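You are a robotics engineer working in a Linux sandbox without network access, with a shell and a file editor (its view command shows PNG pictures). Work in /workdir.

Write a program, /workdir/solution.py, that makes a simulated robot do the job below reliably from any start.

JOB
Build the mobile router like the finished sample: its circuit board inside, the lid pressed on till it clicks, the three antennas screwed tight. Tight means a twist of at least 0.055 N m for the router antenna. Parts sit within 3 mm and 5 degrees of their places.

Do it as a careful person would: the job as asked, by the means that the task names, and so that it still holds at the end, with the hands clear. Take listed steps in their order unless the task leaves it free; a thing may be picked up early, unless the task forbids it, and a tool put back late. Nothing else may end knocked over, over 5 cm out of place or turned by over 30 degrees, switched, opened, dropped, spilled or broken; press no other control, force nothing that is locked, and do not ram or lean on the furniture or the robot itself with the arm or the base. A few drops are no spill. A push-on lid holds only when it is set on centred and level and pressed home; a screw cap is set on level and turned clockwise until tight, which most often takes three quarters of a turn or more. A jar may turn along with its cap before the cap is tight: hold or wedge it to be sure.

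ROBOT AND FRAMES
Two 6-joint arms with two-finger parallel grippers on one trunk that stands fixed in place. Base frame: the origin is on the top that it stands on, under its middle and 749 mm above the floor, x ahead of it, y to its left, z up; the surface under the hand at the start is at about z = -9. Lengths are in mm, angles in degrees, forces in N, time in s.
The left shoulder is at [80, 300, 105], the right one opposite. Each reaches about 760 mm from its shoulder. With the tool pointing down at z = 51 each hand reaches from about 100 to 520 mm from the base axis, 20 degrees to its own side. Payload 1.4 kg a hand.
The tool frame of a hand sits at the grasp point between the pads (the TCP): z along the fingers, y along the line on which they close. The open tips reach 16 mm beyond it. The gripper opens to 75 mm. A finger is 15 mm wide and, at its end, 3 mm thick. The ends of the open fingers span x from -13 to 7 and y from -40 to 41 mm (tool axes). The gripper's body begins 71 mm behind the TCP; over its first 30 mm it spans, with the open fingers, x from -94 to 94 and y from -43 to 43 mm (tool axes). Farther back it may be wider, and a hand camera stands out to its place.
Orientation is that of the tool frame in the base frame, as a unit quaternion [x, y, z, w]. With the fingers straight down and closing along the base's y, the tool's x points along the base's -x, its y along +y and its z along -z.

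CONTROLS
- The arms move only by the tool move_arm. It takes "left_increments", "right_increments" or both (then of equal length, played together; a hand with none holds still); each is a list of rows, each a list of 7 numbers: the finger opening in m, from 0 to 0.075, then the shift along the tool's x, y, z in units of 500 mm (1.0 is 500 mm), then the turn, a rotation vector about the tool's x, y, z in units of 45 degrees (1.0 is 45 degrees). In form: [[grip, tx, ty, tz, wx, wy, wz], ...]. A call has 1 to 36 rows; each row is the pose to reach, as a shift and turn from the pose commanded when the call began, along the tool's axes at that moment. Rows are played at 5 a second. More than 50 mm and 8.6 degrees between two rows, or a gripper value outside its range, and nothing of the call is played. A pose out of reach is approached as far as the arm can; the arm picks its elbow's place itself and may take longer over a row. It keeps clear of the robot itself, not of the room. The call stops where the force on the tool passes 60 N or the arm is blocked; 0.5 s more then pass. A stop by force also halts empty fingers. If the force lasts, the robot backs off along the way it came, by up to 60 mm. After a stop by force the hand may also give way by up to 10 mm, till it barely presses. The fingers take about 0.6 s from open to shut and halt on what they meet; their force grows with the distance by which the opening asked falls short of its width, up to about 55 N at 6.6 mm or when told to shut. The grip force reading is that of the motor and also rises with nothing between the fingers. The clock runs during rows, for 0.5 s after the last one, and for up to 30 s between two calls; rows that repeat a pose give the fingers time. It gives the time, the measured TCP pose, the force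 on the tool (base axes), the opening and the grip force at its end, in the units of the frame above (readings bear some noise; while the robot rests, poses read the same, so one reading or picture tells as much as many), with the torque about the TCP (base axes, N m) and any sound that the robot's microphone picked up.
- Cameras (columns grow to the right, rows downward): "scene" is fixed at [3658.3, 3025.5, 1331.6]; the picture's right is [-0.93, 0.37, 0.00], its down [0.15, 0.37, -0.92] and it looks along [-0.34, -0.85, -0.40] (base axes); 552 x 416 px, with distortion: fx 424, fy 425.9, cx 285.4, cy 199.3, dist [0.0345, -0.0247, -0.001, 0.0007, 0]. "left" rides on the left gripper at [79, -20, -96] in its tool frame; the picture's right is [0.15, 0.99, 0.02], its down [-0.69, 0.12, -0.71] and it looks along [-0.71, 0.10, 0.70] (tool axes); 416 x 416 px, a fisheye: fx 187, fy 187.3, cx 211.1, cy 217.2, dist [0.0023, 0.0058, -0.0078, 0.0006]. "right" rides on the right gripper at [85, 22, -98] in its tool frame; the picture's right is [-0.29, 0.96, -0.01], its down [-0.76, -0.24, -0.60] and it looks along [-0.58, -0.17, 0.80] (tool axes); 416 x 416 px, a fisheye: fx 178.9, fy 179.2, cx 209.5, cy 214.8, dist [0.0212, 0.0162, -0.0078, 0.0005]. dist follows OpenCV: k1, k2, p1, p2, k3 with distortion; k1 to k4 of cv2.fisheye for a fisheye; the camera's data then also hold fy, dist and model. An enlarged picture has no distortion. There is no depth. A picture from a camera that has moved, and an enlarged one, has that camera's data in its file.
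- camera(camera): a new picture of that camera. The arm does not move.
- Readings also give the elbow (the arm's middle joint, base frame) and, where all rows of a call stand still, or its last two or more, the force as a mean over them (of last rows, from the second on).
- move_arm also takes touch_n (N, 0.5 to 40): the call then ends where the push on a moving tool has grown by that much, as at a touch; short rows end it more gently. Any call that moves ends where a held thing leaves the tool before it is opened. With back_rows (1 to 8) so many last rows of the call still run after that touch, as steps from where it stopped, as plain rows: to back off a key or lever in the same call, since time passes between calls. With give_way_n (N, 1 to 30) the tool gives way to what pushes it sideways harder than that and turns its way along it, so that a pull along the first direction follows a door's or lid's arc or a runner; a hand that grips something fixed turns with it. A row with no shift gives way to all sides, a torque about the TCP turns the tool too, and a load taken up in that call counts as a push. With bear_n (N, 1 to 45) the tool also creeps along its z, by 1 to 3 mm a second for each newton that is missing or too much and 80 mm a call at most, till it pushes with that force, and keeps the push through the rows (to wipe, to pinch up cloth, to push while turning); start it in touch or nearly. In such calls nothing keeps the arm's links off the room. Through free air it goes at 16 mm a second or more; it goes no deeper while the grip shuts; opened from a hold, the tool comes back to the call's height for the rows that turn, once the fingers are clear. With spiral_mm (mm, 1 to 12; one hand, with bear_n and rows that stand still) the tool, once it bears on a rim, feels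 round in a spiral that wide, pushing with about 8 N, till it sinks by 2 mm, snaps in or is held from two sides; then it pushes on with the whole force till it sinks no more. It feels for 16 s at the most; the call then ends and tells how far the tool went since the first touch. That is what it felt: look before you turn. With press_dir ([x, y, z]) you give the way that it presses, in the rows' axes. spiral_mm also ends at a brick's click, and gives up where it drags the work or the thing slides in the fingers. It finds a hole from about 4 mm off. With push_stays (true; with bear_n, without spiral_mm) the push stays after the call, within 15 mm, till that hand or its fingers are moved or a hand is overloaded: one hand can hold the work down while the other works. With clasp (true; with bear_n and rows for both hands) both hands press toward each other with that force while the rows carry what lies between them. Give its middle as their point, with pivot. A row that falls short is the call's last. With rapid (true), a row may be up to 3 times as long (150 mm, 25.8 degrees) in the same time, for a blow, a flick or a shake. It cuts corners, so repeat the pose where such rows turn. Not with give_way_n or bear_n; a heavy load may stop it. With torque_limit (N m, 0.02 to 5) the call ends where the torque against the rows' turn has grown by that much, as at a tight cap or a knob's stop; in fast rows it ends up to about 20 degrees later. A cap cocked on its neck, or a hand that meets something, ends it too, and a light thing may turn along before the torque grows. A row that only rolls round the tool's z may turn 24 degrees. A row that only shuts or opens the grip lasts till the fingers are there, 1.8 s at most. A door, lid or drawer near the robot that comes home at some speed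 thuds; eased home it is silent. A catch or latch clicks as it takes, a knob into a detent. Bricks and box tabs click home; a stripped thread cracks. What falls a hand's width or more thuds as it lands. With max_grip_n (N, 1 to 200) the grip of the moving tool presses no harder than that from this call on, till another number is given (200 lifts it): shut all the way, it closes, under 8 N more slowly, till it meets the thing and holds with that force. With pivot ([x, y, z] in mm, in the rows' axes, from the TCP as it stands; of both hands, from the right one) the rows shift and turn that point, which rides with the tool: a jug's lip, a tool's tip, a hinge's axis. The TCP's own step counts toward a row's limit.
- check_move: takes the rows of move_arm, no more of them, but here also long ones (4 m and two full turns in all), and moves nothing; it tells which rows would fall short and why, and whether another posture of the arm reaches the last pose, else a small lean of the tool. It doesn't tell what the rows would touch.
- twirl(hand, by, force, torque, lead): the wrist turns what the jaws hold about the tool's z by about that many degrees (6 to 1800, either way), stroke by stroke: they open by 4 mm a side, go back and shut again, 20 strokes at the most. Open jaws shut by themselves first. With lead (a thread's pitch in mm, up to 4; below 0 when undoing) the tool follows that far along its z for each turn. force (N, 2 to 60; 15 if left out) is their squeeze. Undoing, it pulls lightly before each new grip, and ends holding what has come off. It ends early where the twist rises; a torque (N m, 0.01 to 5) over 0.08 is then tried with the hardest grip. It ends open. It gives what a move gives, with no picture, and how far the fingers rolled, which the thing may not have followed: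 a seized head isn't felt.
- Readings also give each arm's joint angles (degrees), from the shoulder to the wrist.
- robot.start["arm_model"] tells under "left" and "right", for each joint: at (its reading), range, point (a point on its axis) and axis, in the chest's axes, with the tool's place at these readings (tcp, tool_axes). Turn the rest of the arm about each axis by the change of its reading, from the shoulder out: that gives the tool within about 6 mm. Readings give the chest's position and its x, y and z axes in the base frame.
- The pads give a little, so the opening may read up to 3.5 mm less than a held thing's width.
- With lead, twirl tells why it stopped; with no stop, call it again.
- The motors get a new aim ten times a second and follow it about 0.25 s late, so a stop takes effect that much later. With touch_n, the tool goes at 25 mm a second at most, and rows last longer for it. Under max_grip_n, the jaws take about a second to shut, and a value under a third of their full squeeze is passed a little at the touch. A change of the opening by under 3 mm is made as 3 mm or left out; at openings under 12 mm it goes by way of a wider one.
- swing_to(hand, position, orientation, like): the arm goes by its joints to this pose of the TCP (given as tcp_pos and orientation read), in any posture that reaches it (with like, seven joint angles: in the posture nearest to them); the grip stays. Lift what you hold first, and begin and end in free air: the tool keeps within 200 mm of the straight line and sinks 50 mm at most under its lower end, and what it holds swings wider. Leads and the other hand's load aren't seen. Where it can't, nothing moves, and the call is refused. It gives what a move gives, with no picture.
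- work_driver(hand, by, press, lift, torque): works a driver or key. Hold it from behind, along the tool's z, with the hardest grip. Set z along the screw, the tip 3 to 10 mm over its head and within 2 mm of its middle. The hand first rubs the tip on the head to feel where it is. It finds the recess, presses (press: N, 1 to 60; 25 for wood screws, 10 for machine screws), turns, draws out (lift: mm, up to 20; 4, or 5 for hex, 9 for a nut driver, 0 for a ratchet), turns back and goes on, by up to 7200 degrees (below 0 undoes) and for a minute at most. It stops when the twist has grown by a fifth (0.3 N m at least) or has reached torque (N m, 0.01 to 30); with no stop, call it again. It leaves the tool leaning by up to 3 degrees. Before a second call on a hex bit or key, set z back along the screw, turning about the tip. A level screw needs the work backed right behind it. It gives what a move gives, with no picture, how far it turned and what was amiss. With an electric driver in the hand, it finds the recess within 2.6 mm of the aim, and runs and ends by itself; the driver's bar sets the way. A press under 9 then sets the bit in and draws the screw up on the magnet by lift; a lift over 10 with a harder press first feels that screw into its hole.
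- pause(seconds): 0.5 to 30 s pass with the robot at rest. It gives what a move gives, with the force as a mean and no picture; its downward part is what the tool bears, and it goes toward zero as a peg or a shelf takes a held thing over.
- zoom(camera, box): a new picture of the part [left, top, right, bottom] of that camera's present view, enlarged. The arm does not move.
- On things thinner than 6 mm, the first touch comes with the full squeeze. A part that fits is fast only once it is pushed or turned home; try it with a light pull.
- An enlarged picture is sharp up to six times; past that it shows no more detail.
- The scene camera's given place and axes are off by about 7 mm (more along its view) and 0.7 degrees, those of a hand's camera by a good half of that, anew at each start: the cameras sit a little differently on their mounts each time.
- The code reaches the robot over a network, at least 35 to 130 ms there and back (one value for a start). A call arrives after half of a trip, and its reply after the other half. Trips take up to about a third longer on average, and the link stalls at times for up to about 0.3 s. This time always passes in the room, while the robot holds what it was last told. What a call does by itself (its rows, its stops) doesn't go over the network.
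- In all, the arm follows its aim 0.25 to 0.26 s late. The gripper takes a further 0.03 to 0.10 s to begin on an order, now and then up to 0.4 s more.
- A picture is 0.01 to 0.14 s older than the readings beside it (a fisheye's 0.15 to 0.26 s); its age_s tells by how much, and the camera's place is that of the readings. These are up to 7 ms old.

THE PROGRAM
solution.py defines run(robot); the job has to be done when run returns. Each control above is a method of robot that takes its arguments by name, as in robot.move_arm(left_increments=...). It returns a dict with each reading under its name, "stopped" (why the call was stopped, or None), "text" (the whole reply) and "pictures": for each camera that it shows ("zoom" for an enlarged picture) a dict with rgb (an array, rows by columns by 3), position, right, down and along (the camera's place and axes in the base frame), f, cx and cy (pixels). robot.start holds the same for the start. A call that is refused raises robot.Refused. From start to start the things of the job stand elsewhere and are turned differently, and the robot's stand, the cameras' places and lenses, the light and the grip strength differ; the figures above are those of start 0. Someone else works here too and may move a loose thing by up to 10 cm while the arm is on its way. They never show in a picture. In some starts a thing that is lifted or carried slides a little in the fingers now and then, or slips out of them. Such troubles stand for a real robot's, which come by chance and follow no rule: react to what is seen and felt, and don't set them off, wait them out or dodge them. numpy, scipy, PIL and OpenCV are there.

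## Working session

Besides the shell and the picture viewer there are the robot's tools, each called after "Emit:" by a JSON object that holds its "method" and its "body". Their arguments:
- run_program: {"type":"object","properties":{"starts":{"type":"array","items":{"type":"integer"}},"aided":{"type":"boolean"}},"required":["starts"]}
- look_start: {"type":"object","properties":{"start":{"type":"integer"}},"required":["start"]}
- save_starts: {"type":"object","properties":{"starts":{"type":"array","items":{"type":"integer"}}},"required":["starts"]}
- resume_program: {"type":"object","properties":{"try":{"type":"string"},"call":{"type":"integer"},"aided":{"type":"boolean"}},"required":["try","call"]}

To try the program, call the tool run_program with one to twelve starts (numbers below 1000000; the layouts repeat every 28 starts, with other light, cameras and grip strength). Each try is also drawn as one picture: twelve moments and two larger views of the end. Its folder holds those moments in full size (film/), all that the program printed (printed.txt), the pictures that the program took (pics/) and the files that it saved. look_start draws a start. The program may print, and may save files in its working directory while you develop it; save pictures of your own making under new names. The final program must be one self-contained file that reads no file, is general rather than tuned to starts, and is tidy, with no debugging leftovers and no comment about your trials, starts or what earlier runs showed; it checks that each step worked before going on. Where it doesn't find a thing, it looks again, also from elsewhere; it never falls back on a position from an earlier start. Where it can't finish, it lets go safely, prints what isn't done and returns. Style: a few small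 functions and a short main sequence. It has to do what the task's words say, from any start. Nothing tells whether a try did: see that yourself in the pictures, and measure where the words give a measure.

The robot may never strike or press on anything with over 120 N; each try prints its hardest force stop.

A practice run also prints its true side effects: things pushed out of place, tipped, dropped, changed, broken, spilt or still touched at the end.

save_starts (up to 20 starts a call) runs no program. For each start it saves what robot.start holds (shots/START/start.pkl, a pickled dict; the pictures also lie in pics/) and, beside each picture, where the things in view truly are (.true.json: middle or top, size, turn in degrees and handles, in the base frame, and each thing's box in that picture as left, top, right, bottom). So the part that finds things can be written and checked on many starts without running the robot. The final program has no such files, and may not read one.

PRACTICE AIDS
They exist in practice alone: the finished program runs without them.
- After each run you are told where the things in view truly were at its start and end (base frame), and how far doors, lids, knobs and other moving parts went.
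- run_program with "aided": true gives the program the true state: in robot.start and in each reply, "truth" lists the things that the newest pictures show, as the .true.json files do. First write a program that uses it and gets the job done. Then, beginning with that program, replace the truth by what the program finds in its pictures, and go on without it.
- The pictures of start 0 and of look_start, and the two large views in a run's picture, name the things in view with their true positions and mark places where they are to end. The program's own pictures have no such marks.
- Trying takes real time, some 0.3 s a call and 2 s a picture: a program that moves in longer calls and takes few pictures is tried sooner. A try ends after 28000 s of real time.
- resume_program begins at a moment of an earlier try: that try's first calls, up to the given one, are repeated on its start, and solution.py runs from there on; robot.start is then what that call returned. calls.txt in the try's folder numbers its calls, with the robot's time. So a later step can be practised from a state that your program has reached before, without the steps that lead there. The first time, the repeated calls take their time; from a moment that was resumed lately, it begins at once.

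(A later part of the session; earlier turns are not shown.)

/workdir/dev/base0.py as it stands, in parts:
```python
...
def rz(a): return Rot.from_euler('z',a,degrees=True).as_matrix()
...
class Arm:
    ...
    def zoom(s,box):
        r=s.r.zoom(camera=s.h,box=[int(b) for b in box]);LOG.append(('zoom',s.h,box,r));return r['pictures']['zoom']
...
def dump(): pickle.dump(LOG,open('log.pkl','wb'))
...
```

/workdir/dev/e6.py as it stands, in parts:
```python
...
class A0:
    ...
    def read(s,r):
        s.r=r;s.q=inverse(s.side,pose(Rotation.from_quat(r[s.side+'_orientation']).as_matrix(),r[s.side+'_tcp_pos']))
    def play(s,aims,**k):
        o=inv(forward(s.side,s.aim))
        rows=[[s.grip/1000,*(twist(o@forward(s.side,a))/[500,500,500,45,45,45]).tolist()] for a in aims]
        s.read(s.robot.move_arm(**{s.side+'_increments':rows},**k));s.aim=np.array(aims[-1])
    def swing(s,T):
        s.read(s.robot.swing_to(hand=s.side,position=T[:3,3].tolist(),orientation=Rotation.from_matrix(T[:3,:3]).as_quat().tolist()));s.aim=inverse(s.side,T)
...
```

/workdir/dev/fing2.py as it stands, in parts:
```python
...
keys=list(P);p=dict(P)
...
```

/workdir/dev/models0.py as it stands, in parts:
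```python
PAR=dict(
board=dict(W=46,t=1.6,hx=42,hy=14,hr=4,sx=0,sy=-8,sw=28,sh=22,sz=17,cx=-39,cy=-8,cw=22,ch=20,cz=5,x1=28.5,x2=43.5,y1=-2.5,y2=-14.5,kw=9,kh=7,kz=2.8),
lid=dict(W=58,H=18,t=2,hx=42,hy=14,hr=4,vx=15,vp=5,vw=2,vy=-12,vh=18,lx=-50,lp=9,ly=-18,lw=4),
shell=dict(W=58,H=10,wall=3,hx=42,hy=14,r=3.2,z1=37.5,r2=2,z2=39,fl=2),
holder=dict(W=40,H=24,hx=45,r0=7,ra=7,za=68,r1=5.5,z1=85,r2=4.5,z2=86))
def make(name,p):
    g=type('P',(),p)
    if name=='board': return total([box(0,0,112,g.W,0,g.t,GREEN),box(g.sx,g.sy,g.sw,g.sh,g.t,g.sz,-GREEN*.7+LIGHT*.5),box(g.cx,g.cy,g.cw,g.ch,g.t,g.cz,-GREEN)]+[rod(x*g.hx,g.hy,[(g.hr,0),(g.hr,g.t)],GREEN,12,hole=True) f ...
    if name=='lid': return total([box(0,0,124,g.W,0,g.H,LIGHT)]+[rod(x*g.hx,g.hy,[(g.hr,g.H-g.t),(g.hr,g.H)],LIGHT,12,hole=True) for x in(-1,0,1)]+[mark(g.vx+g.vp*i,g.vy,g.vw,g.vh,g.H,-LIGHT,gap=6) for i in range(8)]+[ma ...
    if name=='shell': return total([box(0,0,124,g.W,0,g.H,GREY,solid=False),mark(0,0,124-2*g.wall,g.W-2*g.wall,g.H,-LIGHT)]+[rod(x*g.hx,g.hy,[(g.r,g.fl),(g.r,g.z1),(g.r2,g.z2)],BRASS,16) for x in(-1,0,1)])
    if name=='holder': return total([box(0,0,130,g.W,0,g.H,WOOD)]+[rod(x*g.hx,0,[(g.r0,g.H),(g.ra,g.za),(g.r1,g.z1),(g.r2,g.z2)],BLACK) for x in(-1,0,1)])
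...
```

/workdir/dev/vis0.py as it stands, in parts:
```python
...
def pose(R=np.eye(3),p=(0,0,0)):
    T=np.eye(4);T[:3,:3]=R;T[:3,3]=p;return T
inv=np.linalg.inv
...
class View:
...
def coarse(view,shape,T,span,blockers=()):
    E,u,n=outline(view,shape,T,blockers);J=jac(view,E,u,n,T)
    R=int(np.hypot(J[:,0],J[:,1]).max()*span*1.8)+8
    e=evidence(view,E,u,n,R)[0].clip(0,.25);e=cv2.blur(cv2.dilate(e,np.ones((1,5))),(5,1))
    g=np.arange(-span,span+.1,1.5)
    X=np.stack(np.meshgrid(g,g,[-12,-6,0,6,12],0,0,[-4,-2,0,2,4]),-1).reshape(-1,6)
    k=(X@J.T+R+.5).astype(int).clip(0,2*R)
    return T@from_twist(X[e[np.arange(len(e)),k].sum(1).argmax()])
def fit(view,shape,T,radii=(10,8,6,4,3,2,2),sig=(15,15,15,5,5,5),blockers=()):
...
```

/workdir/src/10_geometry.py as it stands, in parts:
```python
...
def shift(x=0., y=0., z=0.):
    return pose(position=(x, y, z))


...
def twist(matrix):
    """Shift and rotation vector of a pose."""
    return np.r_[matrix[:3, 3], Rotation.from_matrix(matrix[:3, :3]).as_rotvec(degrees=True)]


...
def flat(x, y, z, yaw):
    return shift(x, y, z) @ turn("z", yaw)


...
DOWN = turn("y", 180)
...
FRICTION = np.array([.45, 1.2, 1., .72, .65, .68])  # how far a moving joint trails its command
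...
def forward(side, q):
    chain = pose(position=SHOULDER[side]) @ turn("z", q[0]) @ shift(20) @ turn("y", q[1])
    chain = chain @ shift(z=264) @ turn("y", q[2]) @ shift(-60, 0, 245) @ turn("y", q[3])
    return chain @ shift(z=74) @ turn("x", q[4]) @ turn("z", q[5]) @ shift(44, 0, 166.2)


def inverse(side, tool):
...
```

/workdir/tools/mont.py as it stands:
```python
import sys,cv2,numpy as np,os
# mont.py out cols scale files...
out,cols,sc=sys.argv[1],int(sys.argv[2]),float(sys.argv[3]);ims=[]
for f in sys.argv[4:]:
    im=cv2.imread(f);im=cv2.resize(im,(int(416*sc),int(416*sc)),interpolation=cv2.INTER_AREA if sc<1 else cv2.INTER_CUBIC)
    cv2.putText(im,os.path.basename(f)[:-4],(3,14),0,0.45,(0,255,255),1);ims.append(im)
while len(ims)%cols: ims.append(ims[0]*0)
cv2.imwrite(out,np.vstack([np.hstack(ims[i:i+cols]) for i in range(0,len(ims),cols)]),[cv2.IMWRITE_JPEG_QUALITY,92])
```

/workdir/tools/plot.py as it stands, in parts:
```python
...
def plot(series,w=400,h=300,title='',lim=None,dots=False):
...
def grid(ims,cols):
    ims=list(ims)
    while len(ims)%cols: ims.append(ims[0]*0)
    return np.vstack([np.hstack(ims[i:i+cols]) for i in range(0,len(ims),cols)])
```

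```bash
cd /workdir && cat dev/cal2.py dev/fing2.py; ls runs/008_start11 runs/008_start11/pics | head -40; python3 -c "
import pickle
s=pickle.load(open('shots/0/start.pkl','rb'))
print(s.keys()); print(s['text']); print({k:v for k,v in s['pictures']['left'].items() if k!='rgb'})
"; ls shots/0 shots/0/pics; cat shots/0/pics/*left.true.json
```

```text
exec(open('/workdir/dev/base0.py').read());exec(open('/workdir/dev/vis0.py').read());exec(open('/workdir/dev/models0.py').read())
import glob,os
from scipy.optimize import least_squares
np.set_printoptions(linewidth=200,suppress=True)
M=make('lid',PAR['lid'])
if not os.path.exists('dev/cal2.pkl'):
  OUT={}
  for run in sorted(glob.glob('runs/008_*')):
    L=pickle.load(open(run+'/log.pkl','rb'));tr={};nz=0;st=L[0][3]
    for k,h,a,r in L:
        for t in r.get('truth',[]): tr[t['name']]=t
        if k=='move': last=r;cmd=a
        if k!='zoom': continue
        nz+=1
        if nz<=6: continue
        v=View(r['pictures']['zoom']);t=tr['router lid']
        s=np.mean([tr[NAMES[m]]['size'][0]/LEN[m] for m in NAMES if NAMES[m] in tr])
        W=pose(rz(t['yaw'])*s,[*t['centre'][:2],t['foot_top_z'][0]])
        T=coarse(v,M,inv(v.T)@W,33);T,q,H=fit(v,M,T)
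        X=inv(pose(Rot.from_quat(st[h+'_orientation']).as_matrix(),st[h+'_tcp_pos']))@View(st['pictures'][h]).T
        if q>.8: OUT.setdefault((run[-2:],h),[]).append(dict(T=T,H=H,W=W,X=X,q=ik(h,v.T@inv(X)),cmd=ik(h,cmd),s=s))
        else: print('bad',run,q)
  pickle.dump(OUT,open('dev/cal2.pkl','wb'))
OUT=pickle.load(open('dev/cal2.pkl','rb'))
def grav(h,q):
    def U(q):
        return (fk(h,q)@[-30,0,-120,1])[2]*1.2+(fk(h,[q[0],q[1],q[2],0,0,0])@[-44,0,-240.2,1])[2]*1.0+264*np.cos(np.radians(q[1]))*1.2
    return np.array([(U(q)-U(q+.01*e))/np.radians(.01) for e in np.eye(6)])*9.81e-3
for key,obs in OUT.items():
    h=key[1];print(key,len(obs))
    for o in obs: o['g']=grav(h,o['q']);o['Lc']=np.linalg.cholesky(inv(inv(o['H'])*.25+np.diag([.3,.3,.3,.1,.1,.1])**2)).T
    for use in ('he','he+g+b'):
        sig=np.r_[[2]*6,[4]*3,[.5]*3,[.5]*3,.01,.01,.4,np.array([.3,.3,.3,1,1,1]) if 'g' in use else [1e-4]*6,[.5 if 'b' in use else 1e-4]*6,.003]
        def err(x):
            x=x*sig;r=[]
            for o in obs:
                b=((o['cmd']-o['q'])/[.45,1.2,1,.75,.65,.7]*1.5).clip(-1,1)
                W=o['W']@from_twist(x[12:18]);T=o['T'].copy();T[:3,3]*=1+x[30]
                r.append(twist(inv(W)@fk(h,o['q']+x[:6]+x[18:24]*o['g']+x[24:30]*b)@o['X']@from_twist(x[6:12])@T))
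            return np.array(r)
        S=least_squares(lambda x:np.r_[np.concatenate([o['Lc']@e for o,e in zip(obs,err(x))]),x],np.zeros(31),max_nfev=6);x=S.x*sig;e=err(S.x)
        print('  ',use,'rms',e.std(0).round(2),'off',x[:6].round(1),'he',x[6:12].round(1))
    print('       g',x[18:24].round(2),'b',x[24:30].round(2))
__name__='x';exec(open('/workdir/dev/fing.py').read())
P=dict(f0=5,b0=-30,i0=2.5,o0=24,zk=-11,f1=5,b1=-17,i1=1,o1=7.5,f2=5,b2=-13,i2=0,o2=5.5,f3=5,b3=-5,i3=0,o3=3,zt=16)
def fingers(p,w):
    g=type('P',(),p);S=Shape()
    for sg in(-1,1):
        rings=[rect((f+b)/2,sg*(w+i+o)/2,f-b,o-i,z) for z,f,b,i,o in((-40,g.f0,g.b0,g.i0,g.o0),(g.zk,g.f1,g.b1,g.i1,g.o1),(0,g.f2,g.b2,g.i2,g.o2),(g.zt,g.f3,g.b3,g.i3,g.o3))]
        S=S+loft(rings,np.array([-1,0,.9]),solid=False,gap=1.01)
    S.edges=S.edges[S.edges[:,0,2]>-39.9];return S
for d in D.values():
    d['v']=d['v'][1:];v,w=d['v'][1];T=inv(d['X']);M=fingers(P,w)
    best=max((fit(v,M,T@from_twist([a,b,0,0,0,0]),(14,10,8,6),(3,3,3,.4,.4,.4)) for a in(-4,0,4) for b in(-4,0,4)),key=lambda r:r[1]);d['T']=best[0]
keys=list(P);p=dict(P)
for R in (20,14,10,8,6,4,3,3,2,2):
    A=np.eye(len(keys))*.2;b=np.array([P[k]-p[k] for k in keys])*.2;keep=[]
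    A[-1,-1]=1e3
    M0=fingers(p,20);dP=[]
    for k in keys:
        for eps in(1e-4,-1e-4):
            e=fingers(dict(p,**{k:p[k]+eps}),20).edges
            if len(e)==len(M0.edges): dP.append((e[:,0]-M0.edges[:,0])/eps);break
    for d in D.values():
        Js,Ks,ds,ws=[],[],[],[];T=d['T']
        for v,w in d['v']:
            M=fingers(p,w);M.edges[:,5,0]=np.arange(len(M.edges))
            E,u,nn=outline(v,M,T);dd,w=measure(v,E,u,nn,R);i=E[:,5,0].astype(int)
            Js.append(jac(v,E,u,nn,T));Ks.append(np.stack([((v.project(apply(T,E[:,0]+.01*q[i]))-u)*nn).sum(1)*100 for q in dP],1));ds.append(dd);ws.append(w/(1+(dd/(R*.4))**2)**2/(R*R*.4))
        J,K,dd,w=map(np.concatenate,(Js,Ks,ds,ws));W=np.diag(1/np.array([2.5]*3+[.3]*3)**2)
        Hj=J.T@(J*w[:,None])+W;gj=J.T@(w*dd)+W@twist(inv(d['X']@T));C=J.T@(K*w[:,None])
        A+=K.T@(K*w[:,None])-C.T@inv(Hj)@C;b+=K.T@(w*dd)-C.T@inv(Hj)@gj;keep.append((d,Hj,gj,C));d['q']=np.mean((abs(dd)<1)&(w>0));d['H']=Hj
    x=np.linalg.solve(A,b);p={k:p[k]+a for k,a in zip(keys,x)}
    for d,Hj,gj,C in keep: d['T']=d['T']@from_twist(inv(Hj)@(gj-C@x))
print(' '.join(f'{k}={v:.2f}' for k,v in p.items()))
for k,d in D.items(): print(k,round(d['q'],2),'cam',twist(inv(d['X'])@inv(d['T'])).round(1),'tool',twist(d['X']@d['T']).round(1),np.sqrt(np.diag(inv(d['H']))).round(2))
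cv2.imwrite('v/t.jpg',grid([draw(v,fingers(p,w),d['T'],1) for d in list(D.values())[::3] for v,w in d['v']],4))
pickle.dump({k:d['T'] for k,d in D.items()},open('dev/fing.pkl','wb'))
runs/008_start11:
calls.txt
film
film.png
log.pkl
pics
printed.txt
solution.py

runs/008_start11/pics:
000_left.json
000_left.png
000_right.json
000_right.png
000_scene.json
000_scene.png
005_left.json
005_left.png
007_left.json
007_left.png
010_left.json
010_left.png
015_zoom.json
015_zoom.png
017_zoom.json
017_zoom.png
020_zoom.json
020_zoom.png
022_right.json
022_right.png
024_right.json
024_right.png
027_right.json
027_right.png
032_zoom.json
032_zoom.png
034_zoom.json
034_zoom.png
037_zoom.json
037_zoom.png
dict_keys(['stopped', 'text', 'time', 'left_tcp_pos', 'left_orientation', 'left_force', 'left_ft_torque', 'left_width', 'left_finger_force', 'left_joint angles', 'left_elbow', 'right_tcp_pos', 'right_orientation', 'right_force', 'right_ft_torque', 'right_width', 'right_finger_force', 'right_joint angles', 'right_elbow', 'chest position', 'chest axes', 'pictures', 'arm_model'])
time: 0.0
left_tcp_pos: [397.1, 296.7, 120.9]
left_orientation: [-0.004, 1.0, -0.005, 0.004]
left_force: [-0.5, 0.1, 0.1]
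left_ft_torque: [-0.04, -0.02, -0.01]
left_width: 75.0
left_finger_force: 0.0
left_joint angles: [0.2, 24.0, 0.0, 76.3, 79.3, 89.4, 0.7]
left_elbow: [186.9, 299.9, 345.9]
right_tcp_pos: [397.6, -294.0, 124.1]
right_orientation: [0.003, 1.0, 0.004, -0.007]
right_force: [0.2, 0.1, -0.2]
right_ft_torque: [0.01, -0.02, -0.03]
right_width: 75.0
right_finger_force: 0.1
right_joint angles: [0.6, 25.4, 0.0, 73.7, 81.6, 89.5, 0.9]
right_elbow: [193.0, -299.1, 343.0]
chest position: [-0.0, 0.1, 104.8]
chest axes: [[1.0, 0.0, 0.0], [0.0, 1.0, 0.0], [0.0, 0.0, 1.0]]
{'position': array([316.8, 277.3, 215.5]), 'right': array([-0.1592,  0.9868, -0.0283]), 'down': array([0.6863, 0.1313, 0.7154]), 'along': array([ 0.7097,  0.0946, -0.6982]), 'f': 187.0, 'cx': 211.1, 'cy': 217.2, 'fy': 187.3, 'dist': array([ 0.0023,  0.0058, -0.0078,  0.0006]), 'model': 'fisheye', 'age_s': 0.221}
shots/0:
pics
start.pkl

shots/0/pics:
000_left.json
000_left.png
000_left.true.json
000_right.json
000_right.png
000_right.true.json
000_scene.json
000_scene.png
000_scene.true.json
{"time_s": 0.0, "things": [{"name": "router bottom shell", "centre": [111.0, -151.0, 11.0], "size": [126.0, 59.0, 39.0], "yaw": 12.0, "tilt": 0, "foot_top_z": [-9.0, 31.0]}, {"name": "router circuit board", "centre": [277.0, -19.0, 0.0], "size": [113.0, 47.0, 17.0], "yaw": 51.0, "tilt": 0, "foot_top_z": [-9.0, 9.0], "box": [25, 58, 48, 95]}, {"name": "router lid", "centre": [420.0, -294.0, 1.0], "size": [126.0, 59.0, 18.0], "yaw": -87.0, "tilt": 0, "foot_top_z": [-9.0, 10.0]}, {"name": "antenna holder", "centre": [207.0, 168.0, 4.0], "size": [132.0, 40.0, 24.0], "yaw": -123.0, "tilt": 0, "foot_top_z": [-9.0, 16.0], "box": [143, 8, 173, 22]}]}
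```

```bash
cd /workdir && python3 tools/mont.py v/t.jpg 3 1.4 $(ls runs/008_start11/pics/*_left.png runs/008_start11/pics/*_right.png | head -9); ls shots/16/pics
```

```text
000_left.json
000_left.png
000_left.true.json
000_right.json
000_right.png
000_right.true.json
000_scene.json
000_scene.png
000_scene.true.json
```

View /workdir/v/t.jpg

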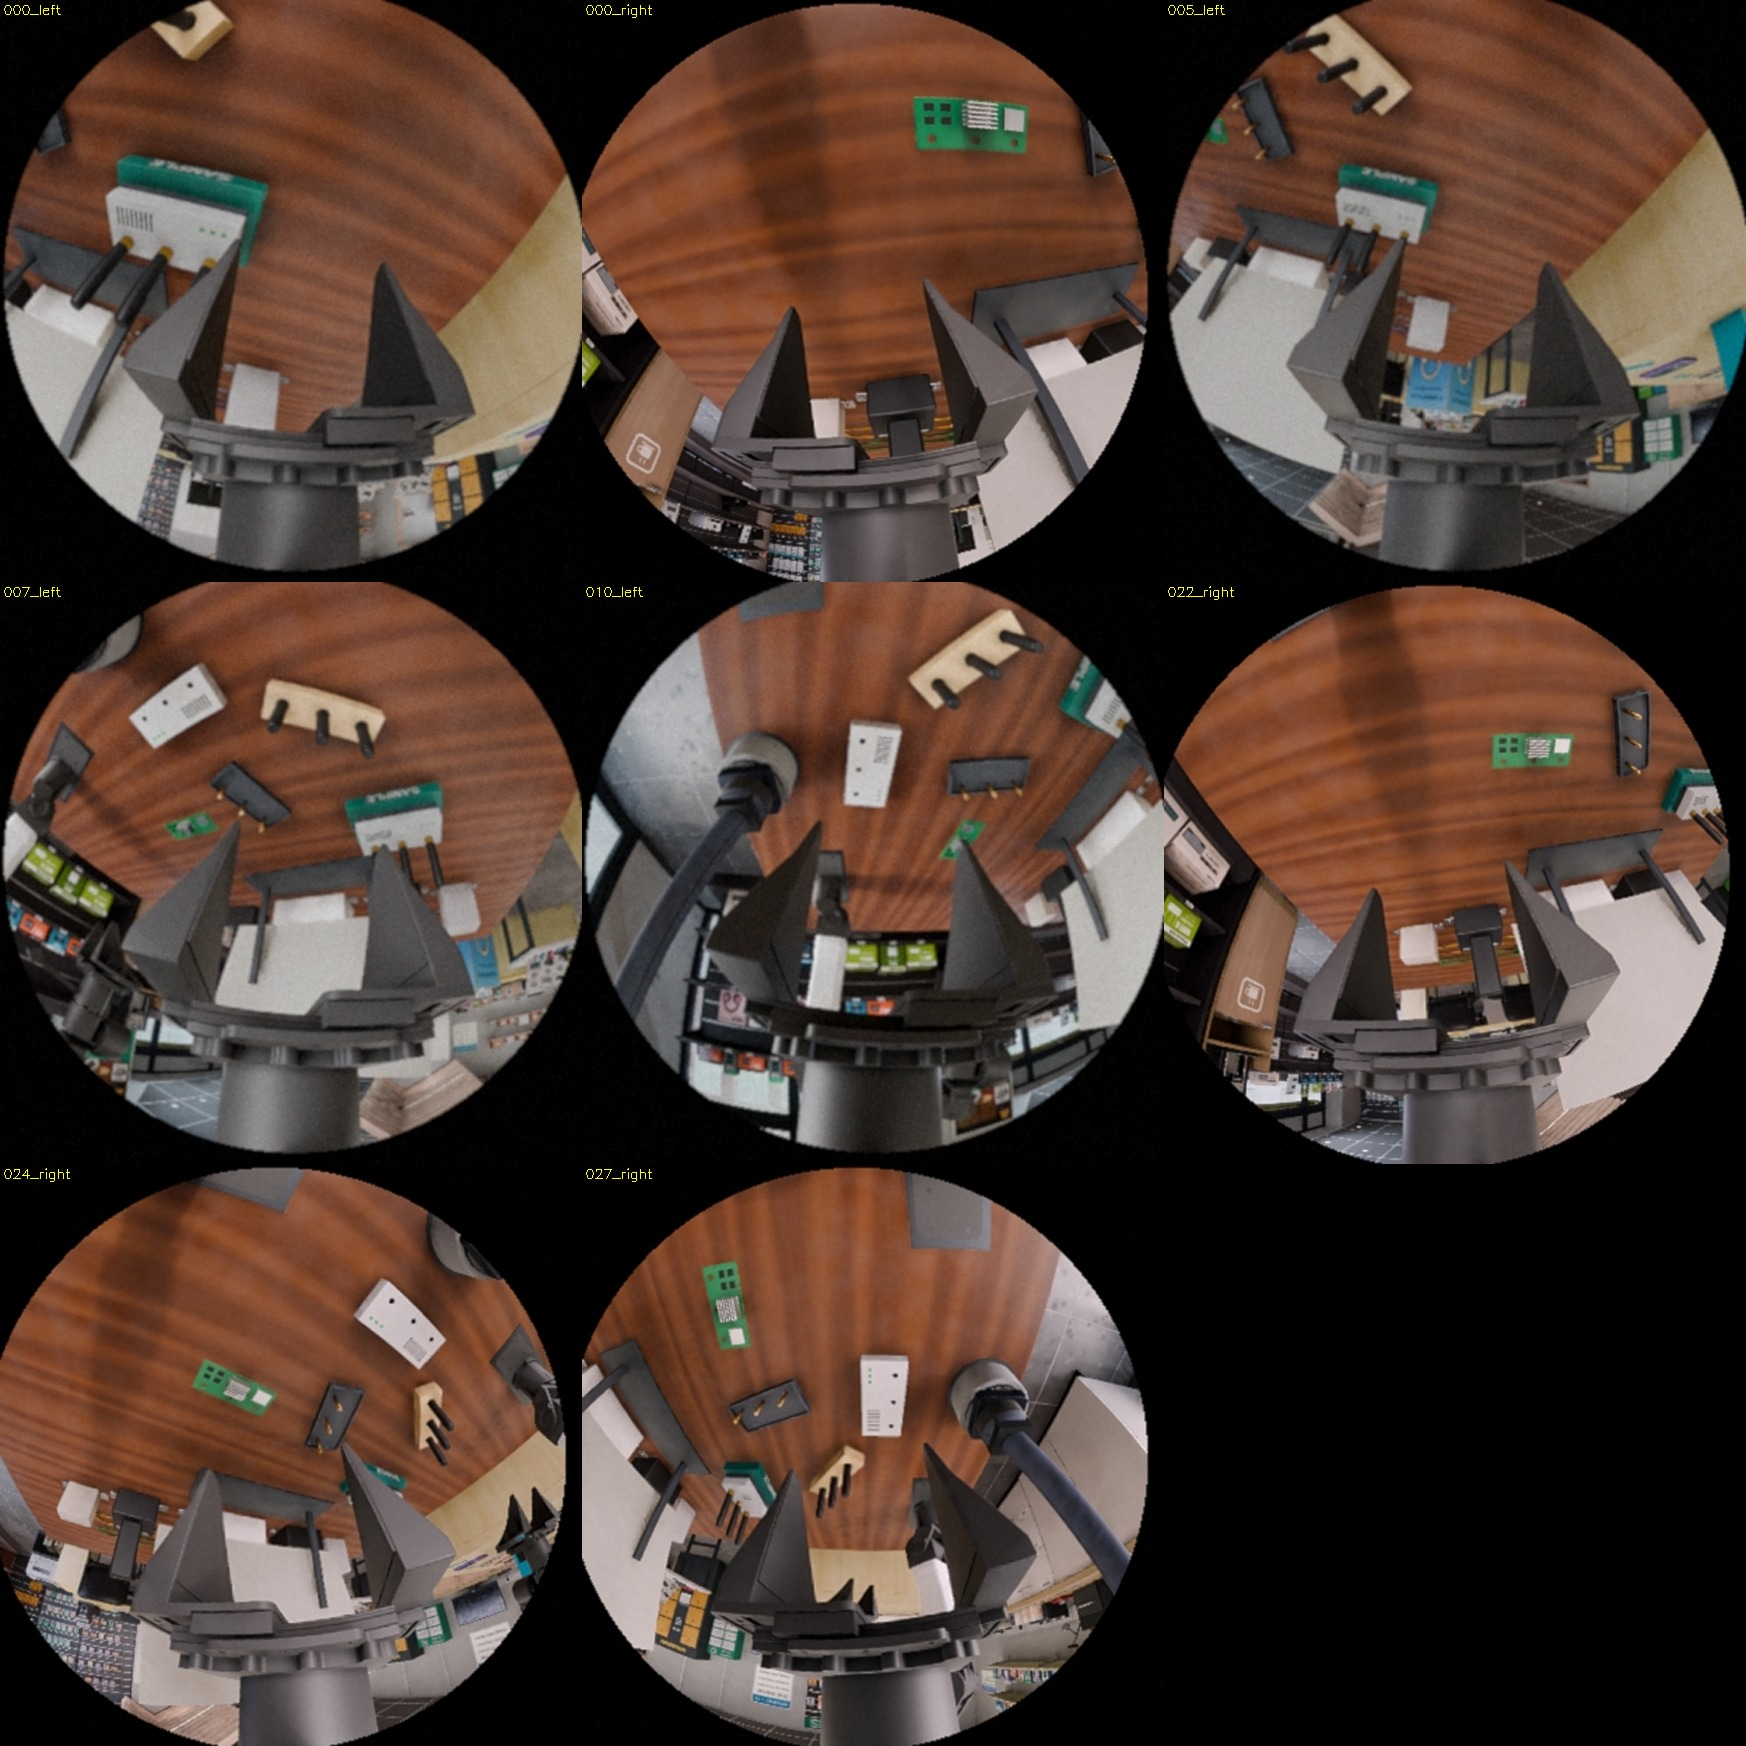

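View /workdir/shots/16/pics/000_scene.png

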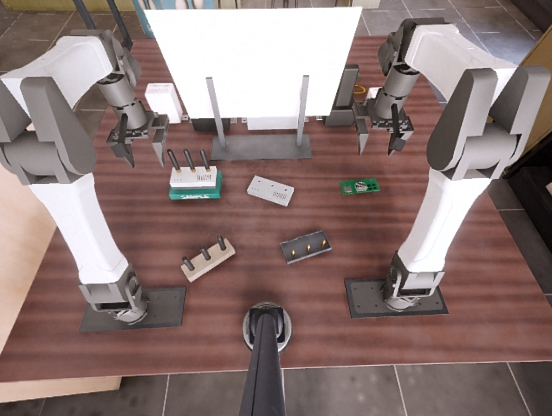

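```bash
cd /workdir && sed -n '1,13p' dev/e6.py > dev/e7.py && cat >> dev/e7.py <<'EOF'
def run(robot):
    A=A0(robot,'right');T0=flat(260,-60,100,20)@DOWN
    A.swing(shift(z=30)@T0);A.play([inverse('right',T0)]*3)
    out={}
    for mode in (0,1):
      for j in range(6):
        q0=A.q.copy();A.play([q0]*2);rec=[]
        for d in (1,-1):
            q1=A.q.copy()
            for k in range(12):
                a=q1.copy();a[j]+=d*(FRICTION[j]*.85+.05*k)
                A.play([a,a] if mode==0 else [A.q-d*FRICTION*.3*np.eye(6)[j],a,a]);rec.append((a-q0,A.q-q0))
        out[mode,j]=np.array(rec)
    pickle.dump(out,open('log.pkl','wb'))
EOF
cat src/10_geometry.py dev/e7.py > solution.py; sed -n 1,14p dev/e7.py | cut -c1-100
```

```text
import pickle
np.set_printoptions(linewidth=200,suppress=True)
class A0:
    def __init__(s,robot,side):
        s.robot=robot;s.side=side;s.read(robot.start);s.aim=s.q.copy();s.grip=75;s.push=np.zeros(6)
    def read(s,r):
        s.r=r;s.q=inverse(s.side,pose(Rotation.from_quat(r[s.side+'_orientation']).as_matrix(),r[s.s
    def play(s,aims,**k):
        o=inv(forward(s.side,s.aim))
        rows=[[s.grip/1000,*(twist(o@forward(s.side,a))/[500,500,500,45,45,45]).tolist()] for a in a
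        s.read(s.robot.move_arm(**{s.side+'_increments':rows},**k));s.aim=np.array(aims[-1])
    def swing(s,T):
        s.read(s.robot.swing_to(hand=s.side,position=T[:3,3].tolist(),orientation=Rotation.from_matr
def run(robot):
```

Emit:
{"method": "run_program", "body": {"starts": [16,44]}}

```text
start 16: the program ran to its end; ended at 329 s after 302 calls; force stops 0; side effects: none; picture: runs/011_start16/film.png
truly, at the start (base frame, mm): router bottom shell middle [194.0, -105.0, 15.0], turned 107.0 degrees; router circuit board middle [382.0, -285.0, 4.0], turned -85.0 degrees; router lid middle [373.0, -23.0, 5.0], turned -114.0 degrees; router antenna middle [142.0, 175.0, 40.0], turned 134.0 degrees; router antenna middle [167.0, 138.0, 40.0], turned 34.0 degrees; router antenna middle [191.0, 102.0, 40.0], turned 61.0 degrees; antenna holder middle [167.0, 138.0, 8.0], turned -56.0 degrees
truly, at the end (base frame, mm): router bottom shell middle [194.0, -105.0, 15.0], turned 107.0 degrees; router circuit board middle [382.0, -285.0, 4.0], turned -85.0 degrees; router lid middle [373.0, -23.0, 5.0], turned -114.0 degrees; router antenna middle [142.0, 175.0, 40.0], turned 134.0 degrees; router antenna middle [167.0, 138.0, 40.0], turned 34.0 degrees; router antenna middle [191.0, 102.0, 40.0], turned 61.0 degrees; antenna holder middle [167.0, 138.0, 8.0], turned -56.0 degrees

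start 44: the program ran to its end; ended at 348 s after 302 calls; force stops 0; side effects: none; picture: runs/011_start44/film.png
truly, at the start (base frame, mm): router circuit board middle [382.0, -285.0, 4.0], turned -85.0 degrees; router lid middle [373.0, -23.0, 5.0], turned -114.0 degrees; antenna holder middle [167.0, 138.0, 8.0], turned -56.0 degrees
truly, at the end (base frame, mm): router bottom shell middle [194.0, -105.0, 15.0], turned 107.0 degrees; router circuit board middle [382.0, -285.0, 4.0], turned -85.0 degrees; router lid middle [373.0, -23.0, 5.0], turned -114.0 degrees; router antenna middle [167.0, 138.0, 40.0], turned 34.0 degrees; router antenna middle [191.0, 102.0, 40.0], turned 61.0 degrees; antenna holder middle [167.0, 138.0, 8.0], turned -56.0 degrees
```

```bash
cd /workdir && python3 -c "
import pickle,numpy as np,cv2,sys
sys.path.insert(0,'tools');from plot import *
ims=[]
for s in (16,44):
  o=pickle.load(open(f'runs/011_start{s}/log.pkl','rb'))
  for (m,j),r in o.items():
    ims.append(plot([(np.arange(24),r[:,1,k]) for k in range(6)],w=300,h=220,title=f's{s} mode {m} j{j}',lim=(0,24,-.6,.8)))
cv2.imwrite('v/t.png',grid(ims,6))
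"
```

```text
(no output)
```

View /workdir/v/t.png

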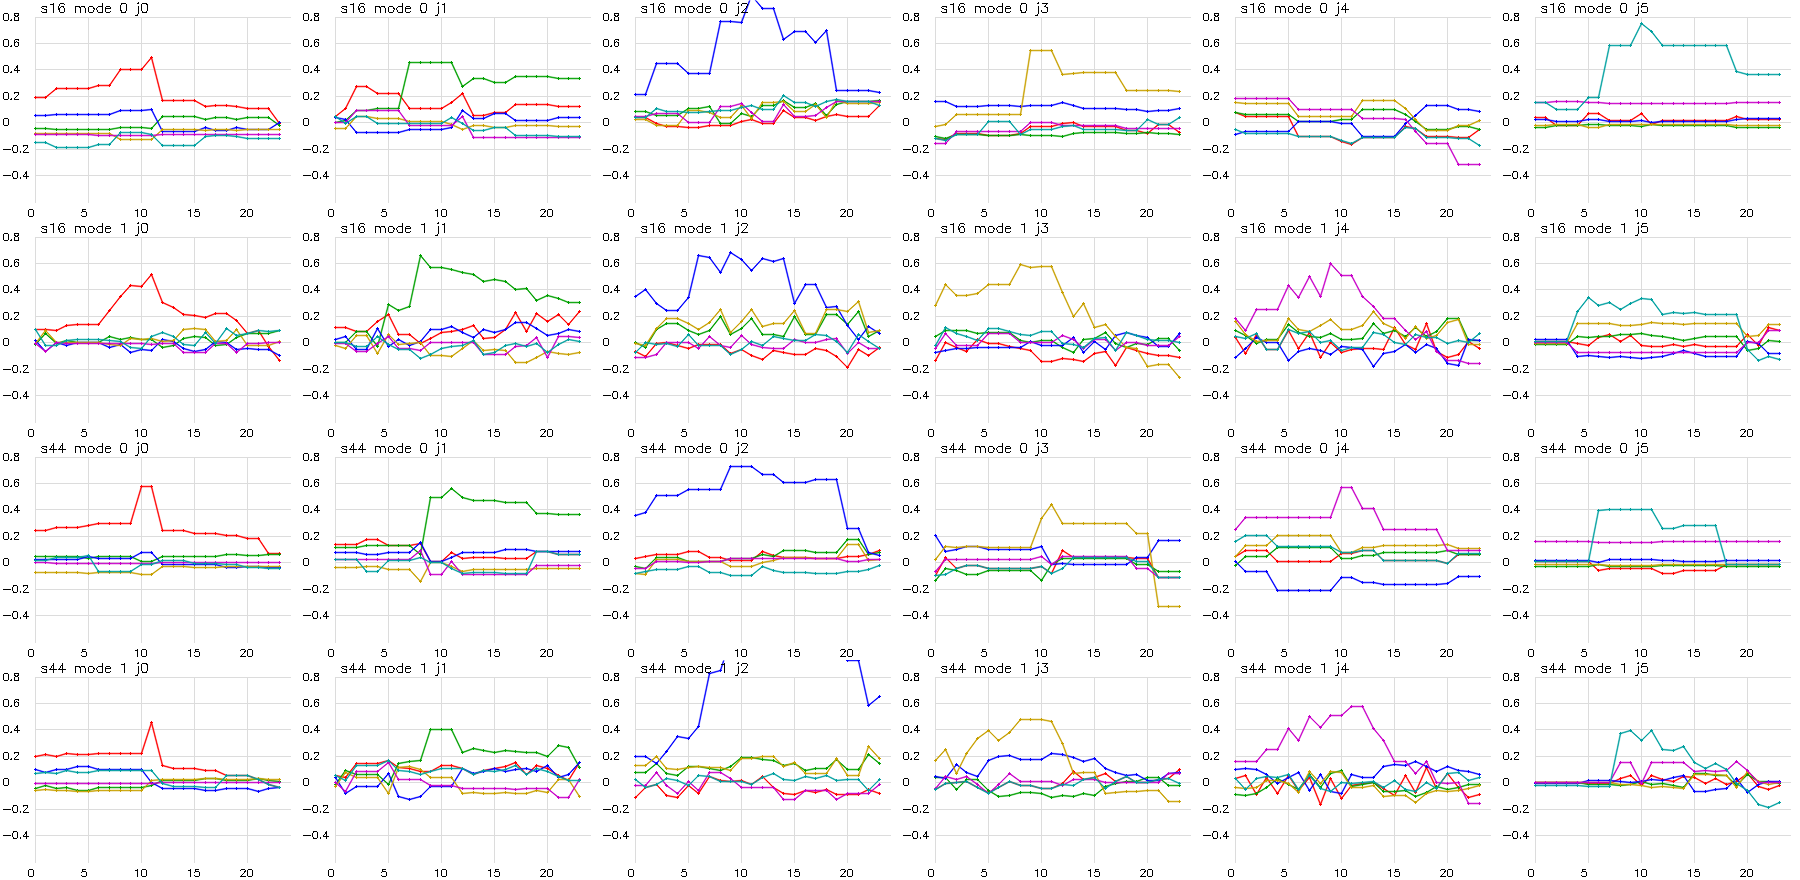

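```bash
cd /workdir && sed -n '1,13p' dev/e6.py > dev/e7.py && cat >> dev/e7.py <<'EOF'
def run(robot):
    A=A0(robot,'right');T0=flat(370,-30,65,40)@DOWN
    A.swing(shift(z=30)@T0);A.play([inverse('right',T0)]*3)
    out={}
    for j in (0,2,3,4):
        q0=A.q.copy();A.play([q0]*2);rec=[]
        for d in (1,-1):
            q1=A.q.copy()
            for k in range(12):
                a=q1.copy();a[j]+=d*(FRICTION[j]*.85+.05*k)
                A.play([a,a]);rec.append((a,A.q,A.r,robot.zoom(camera='right',box=[110,70,310,270])['pictures']['zoom']))
        out[j]=rec
    pickle.dump(out,open('log.pkl','wb'))
EOF
cat src/10_geometry.py dev/e7.py > solution.py
```

```text
(no output)
```

Emit:
{"method": "run_program", "body": {"starts": [16]}}

```text
start 16: the program ran to its end; ended at 110 s after 198 calls; force stops 0; side effects: none; picture: runs/012_start16/film.png
truly, at the start (base frame, mm): router bottom shell middle [194.0, -105.0, 15.0], turned 107.0 degrees; router circuit board middle [382.0, -285.0, 4.0], turned -85.0 degrees; router lid middle [373.0, -23.0, 5.0], turned -114.0 degrees; router antenna middle [142.0, 175.0, 40.0], turned 134.0 degrees; router antenna middle [167.0, 138.0, 40.0], turned 34.0 degrees; router antenna middle [191.0, 102.0, 40.0], turned 61.0 degrees; antenna holder middle [167.0, 138.0, 8.0], turned -56.0 degrees
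truly, at the end (base frame, mm): router bottom shell middle [194.0, -105.0, 15.0], turned 107.0 degrees; router circuit board middle [382.0, -285.0, 4.0], turned -85.0 degrees; router lid middle [373.0, -23.0, 5.0], turned -114.0 degrees; router antenna middle [142.0, 175.0, 40.0], turned 134.0 degrees; router antenna middle [167.0, 138.0, 40.0], turned 34.0 degrees; router antenna middle [191.0, 102.0, 40.0], turned 61.0 degrees; antenna holder middle [167.0, 138.0, 8.0], turned -56.0 degrees
```

```bash
cd /workdir && cat > dev/an7.py <<'EOF'
exec(open('/workdir/dev/base0.py').read());exec(open('/workdir/dev/vis0.py').read());exec(open('/workdir/dev/models0.py').read())
import sys;sys.path.insert(0,'tools');from plot import *
o=pickle.load(open('runs/012_start16/log.pkl','rb'));M=make('lid',PAR['lid']);ims=[];T=None
st=pickle.load(open('shots/16/start.pkl','rb'));h='right'
X=inv(pose(Rot.from_quat(st[h+'_orientation']).as_matrix(),st[h+'_tcp_pos']))@View(st['pictures'][h]).T
W=pose(rz(-114),[373,-23,-4])
for j,rec in o.items():
    V=[];Rd=[];Q=[];C=[]
    for a,q,r,p in rec:
        v=View(p)
        if T is None: T=coarse(v,M,inv(v.T)@W,33)
        T,s,H=fit(v,M,T);V.append((W@inv(T)@inv(X))[:3,3]);Rd.append(r['right_tcp_pos']);Q.append(r['right_joint angles']);C.append((v.T@inv(X))[:3,3])
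    print(s)
    for n,A in (('vision',V),('read',Rd),('campose',C),('joints',Q)):
        A=np.array(A);ims.append(plot([(np.arange(24),c-c[0]) for c in A.T],w=400,h=250,title=f'j{j} {n}'))
cv2.imwrite('v/t.png',grid(ims,4))
EOF
python3 dev/an7.py
```

```text
1.0
1.0
1.0
1.0
```

View /workdir/v/t.png

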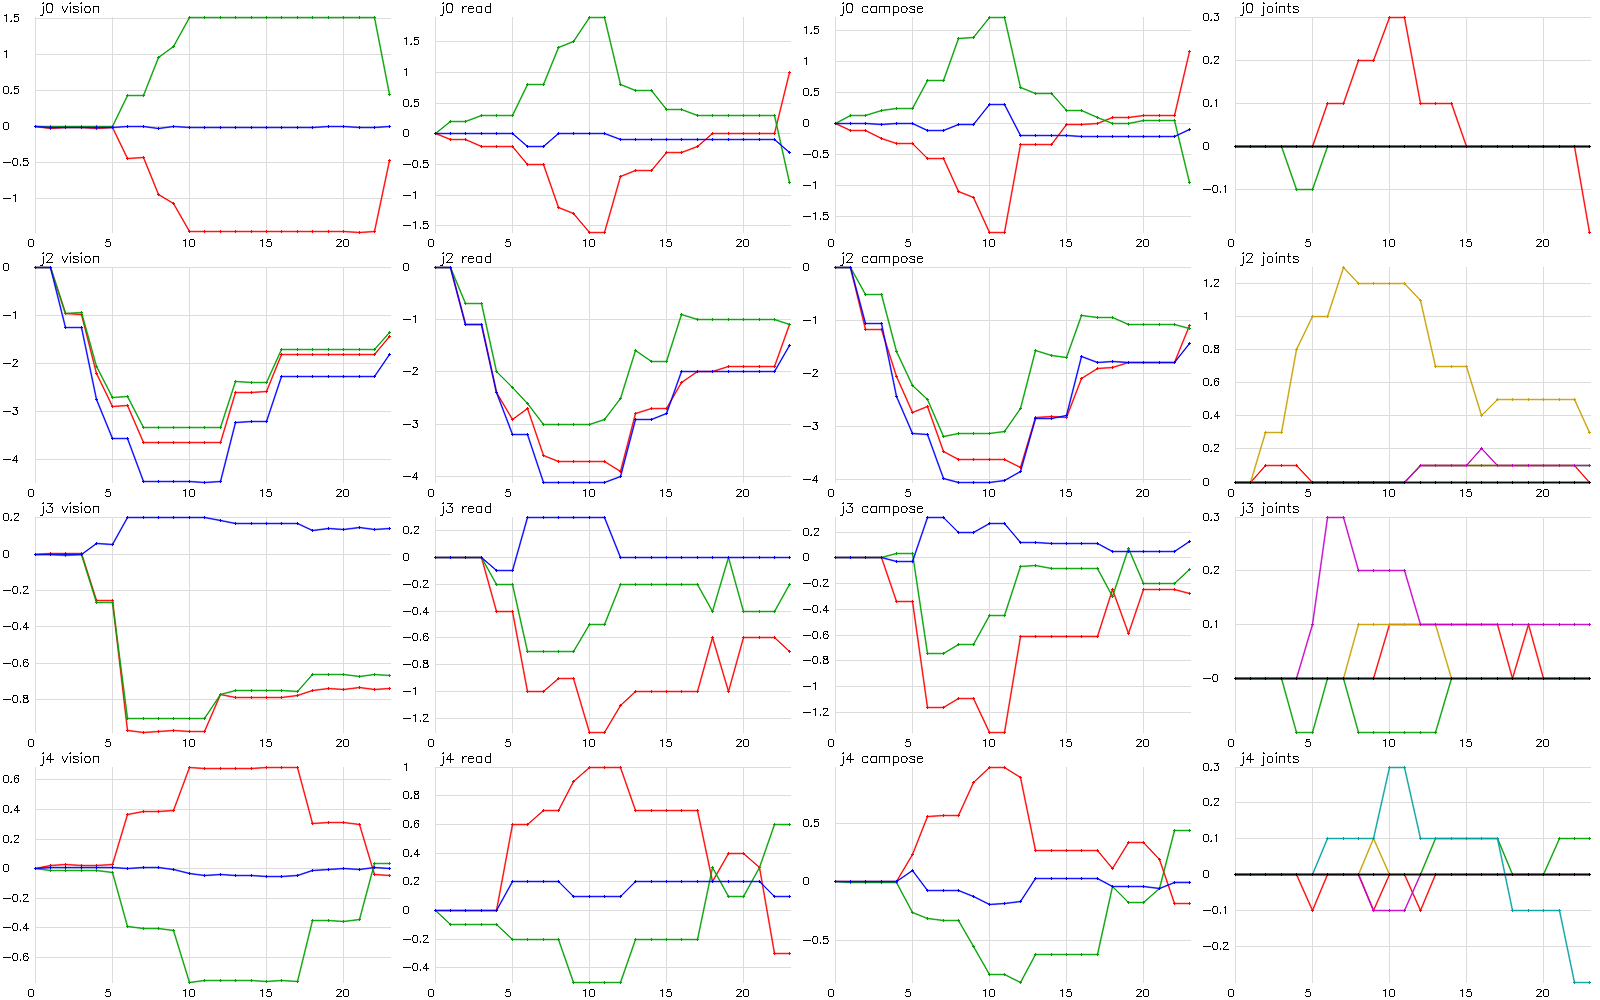

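```bash
cd /workdir && cat > dev/an8.py <<'EOF'
exec(open('src/10_geometry.py').read())
import pickle,glob
np.set_printoptions(linewidth=200,suppress=True)
for h in ('left','right'):
    Q=[];J=[];P=[]
    for run in sorted(glob.glob('runs/008_*')):
        for k,hh,a,r in pickle.load(open(run+'/log.pkl','rb')):
            if k=='move' and hh==h:
                T=pose(Rotation.from_quat(r[h+'_orientation']).as_matrix(),r[h+'_tcp_pos']);P.append(T)
                Q.append(inverse(h,T));J.append(r[h+'_joint angles'])
    Q=np.array(Q);J=np.array(J)[:,[0,1,3,4,5,6]]
    for j in range(6):
        c=np.polyfit(J[:,j],Q[:,j],1);s=np.sign(c[0]);print(h,j,c.round(3),(Q[:,j]-s*J[:,j]).mean().round(3),(Q[:,j]-s*J[:,j]).std().round(3))
        J[:,j]=s*J[:,j]+np.round((Q[:,j]-s*J[:,j]).mean())
    e=np.array([twist(inv(T)@forward(h,j)) for T,j in zip(P,J)]);print(e.mean(0).round(2),e.std(0).round(2))
EOF
python3 dev/an8.py
```

```text
left 0 [-1.     0.009] 0.002 0.041
left 1 [ 1.    -0.002] -0.001 0.052
left 2 [ 1.001 -0.039] 0.01 0.066
left 3 [ 1.    -0.035] -0.023 0.055
left 4 [-0.999 89.948] 90.002 0.051
left 5 [-1.     0.002] 0.007 0.056
[ 0.05 -0.02 -0.05  0.01  0.01 -0.  ] [0.22 0.2  0.22 0.05 0.06 0.06]
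right 0 [1.    0.002] 0.002 0.046
right 1 [ 1.    -0.006] -0.003 0.055
right 2 [1.    0.047] 0.018 0.057
right 3 [ 1.    -0.027] -0.015 0.054
right 4 [  0.998 -89.85 ] -89.999 0.051
right 5 [1.    0.005] 0.005 0.053
[-0.01 -0.01 -0.07 -0.    0.   -0.  ] [0.21 0.19 0.2  0.05 0.07 0.06]
```

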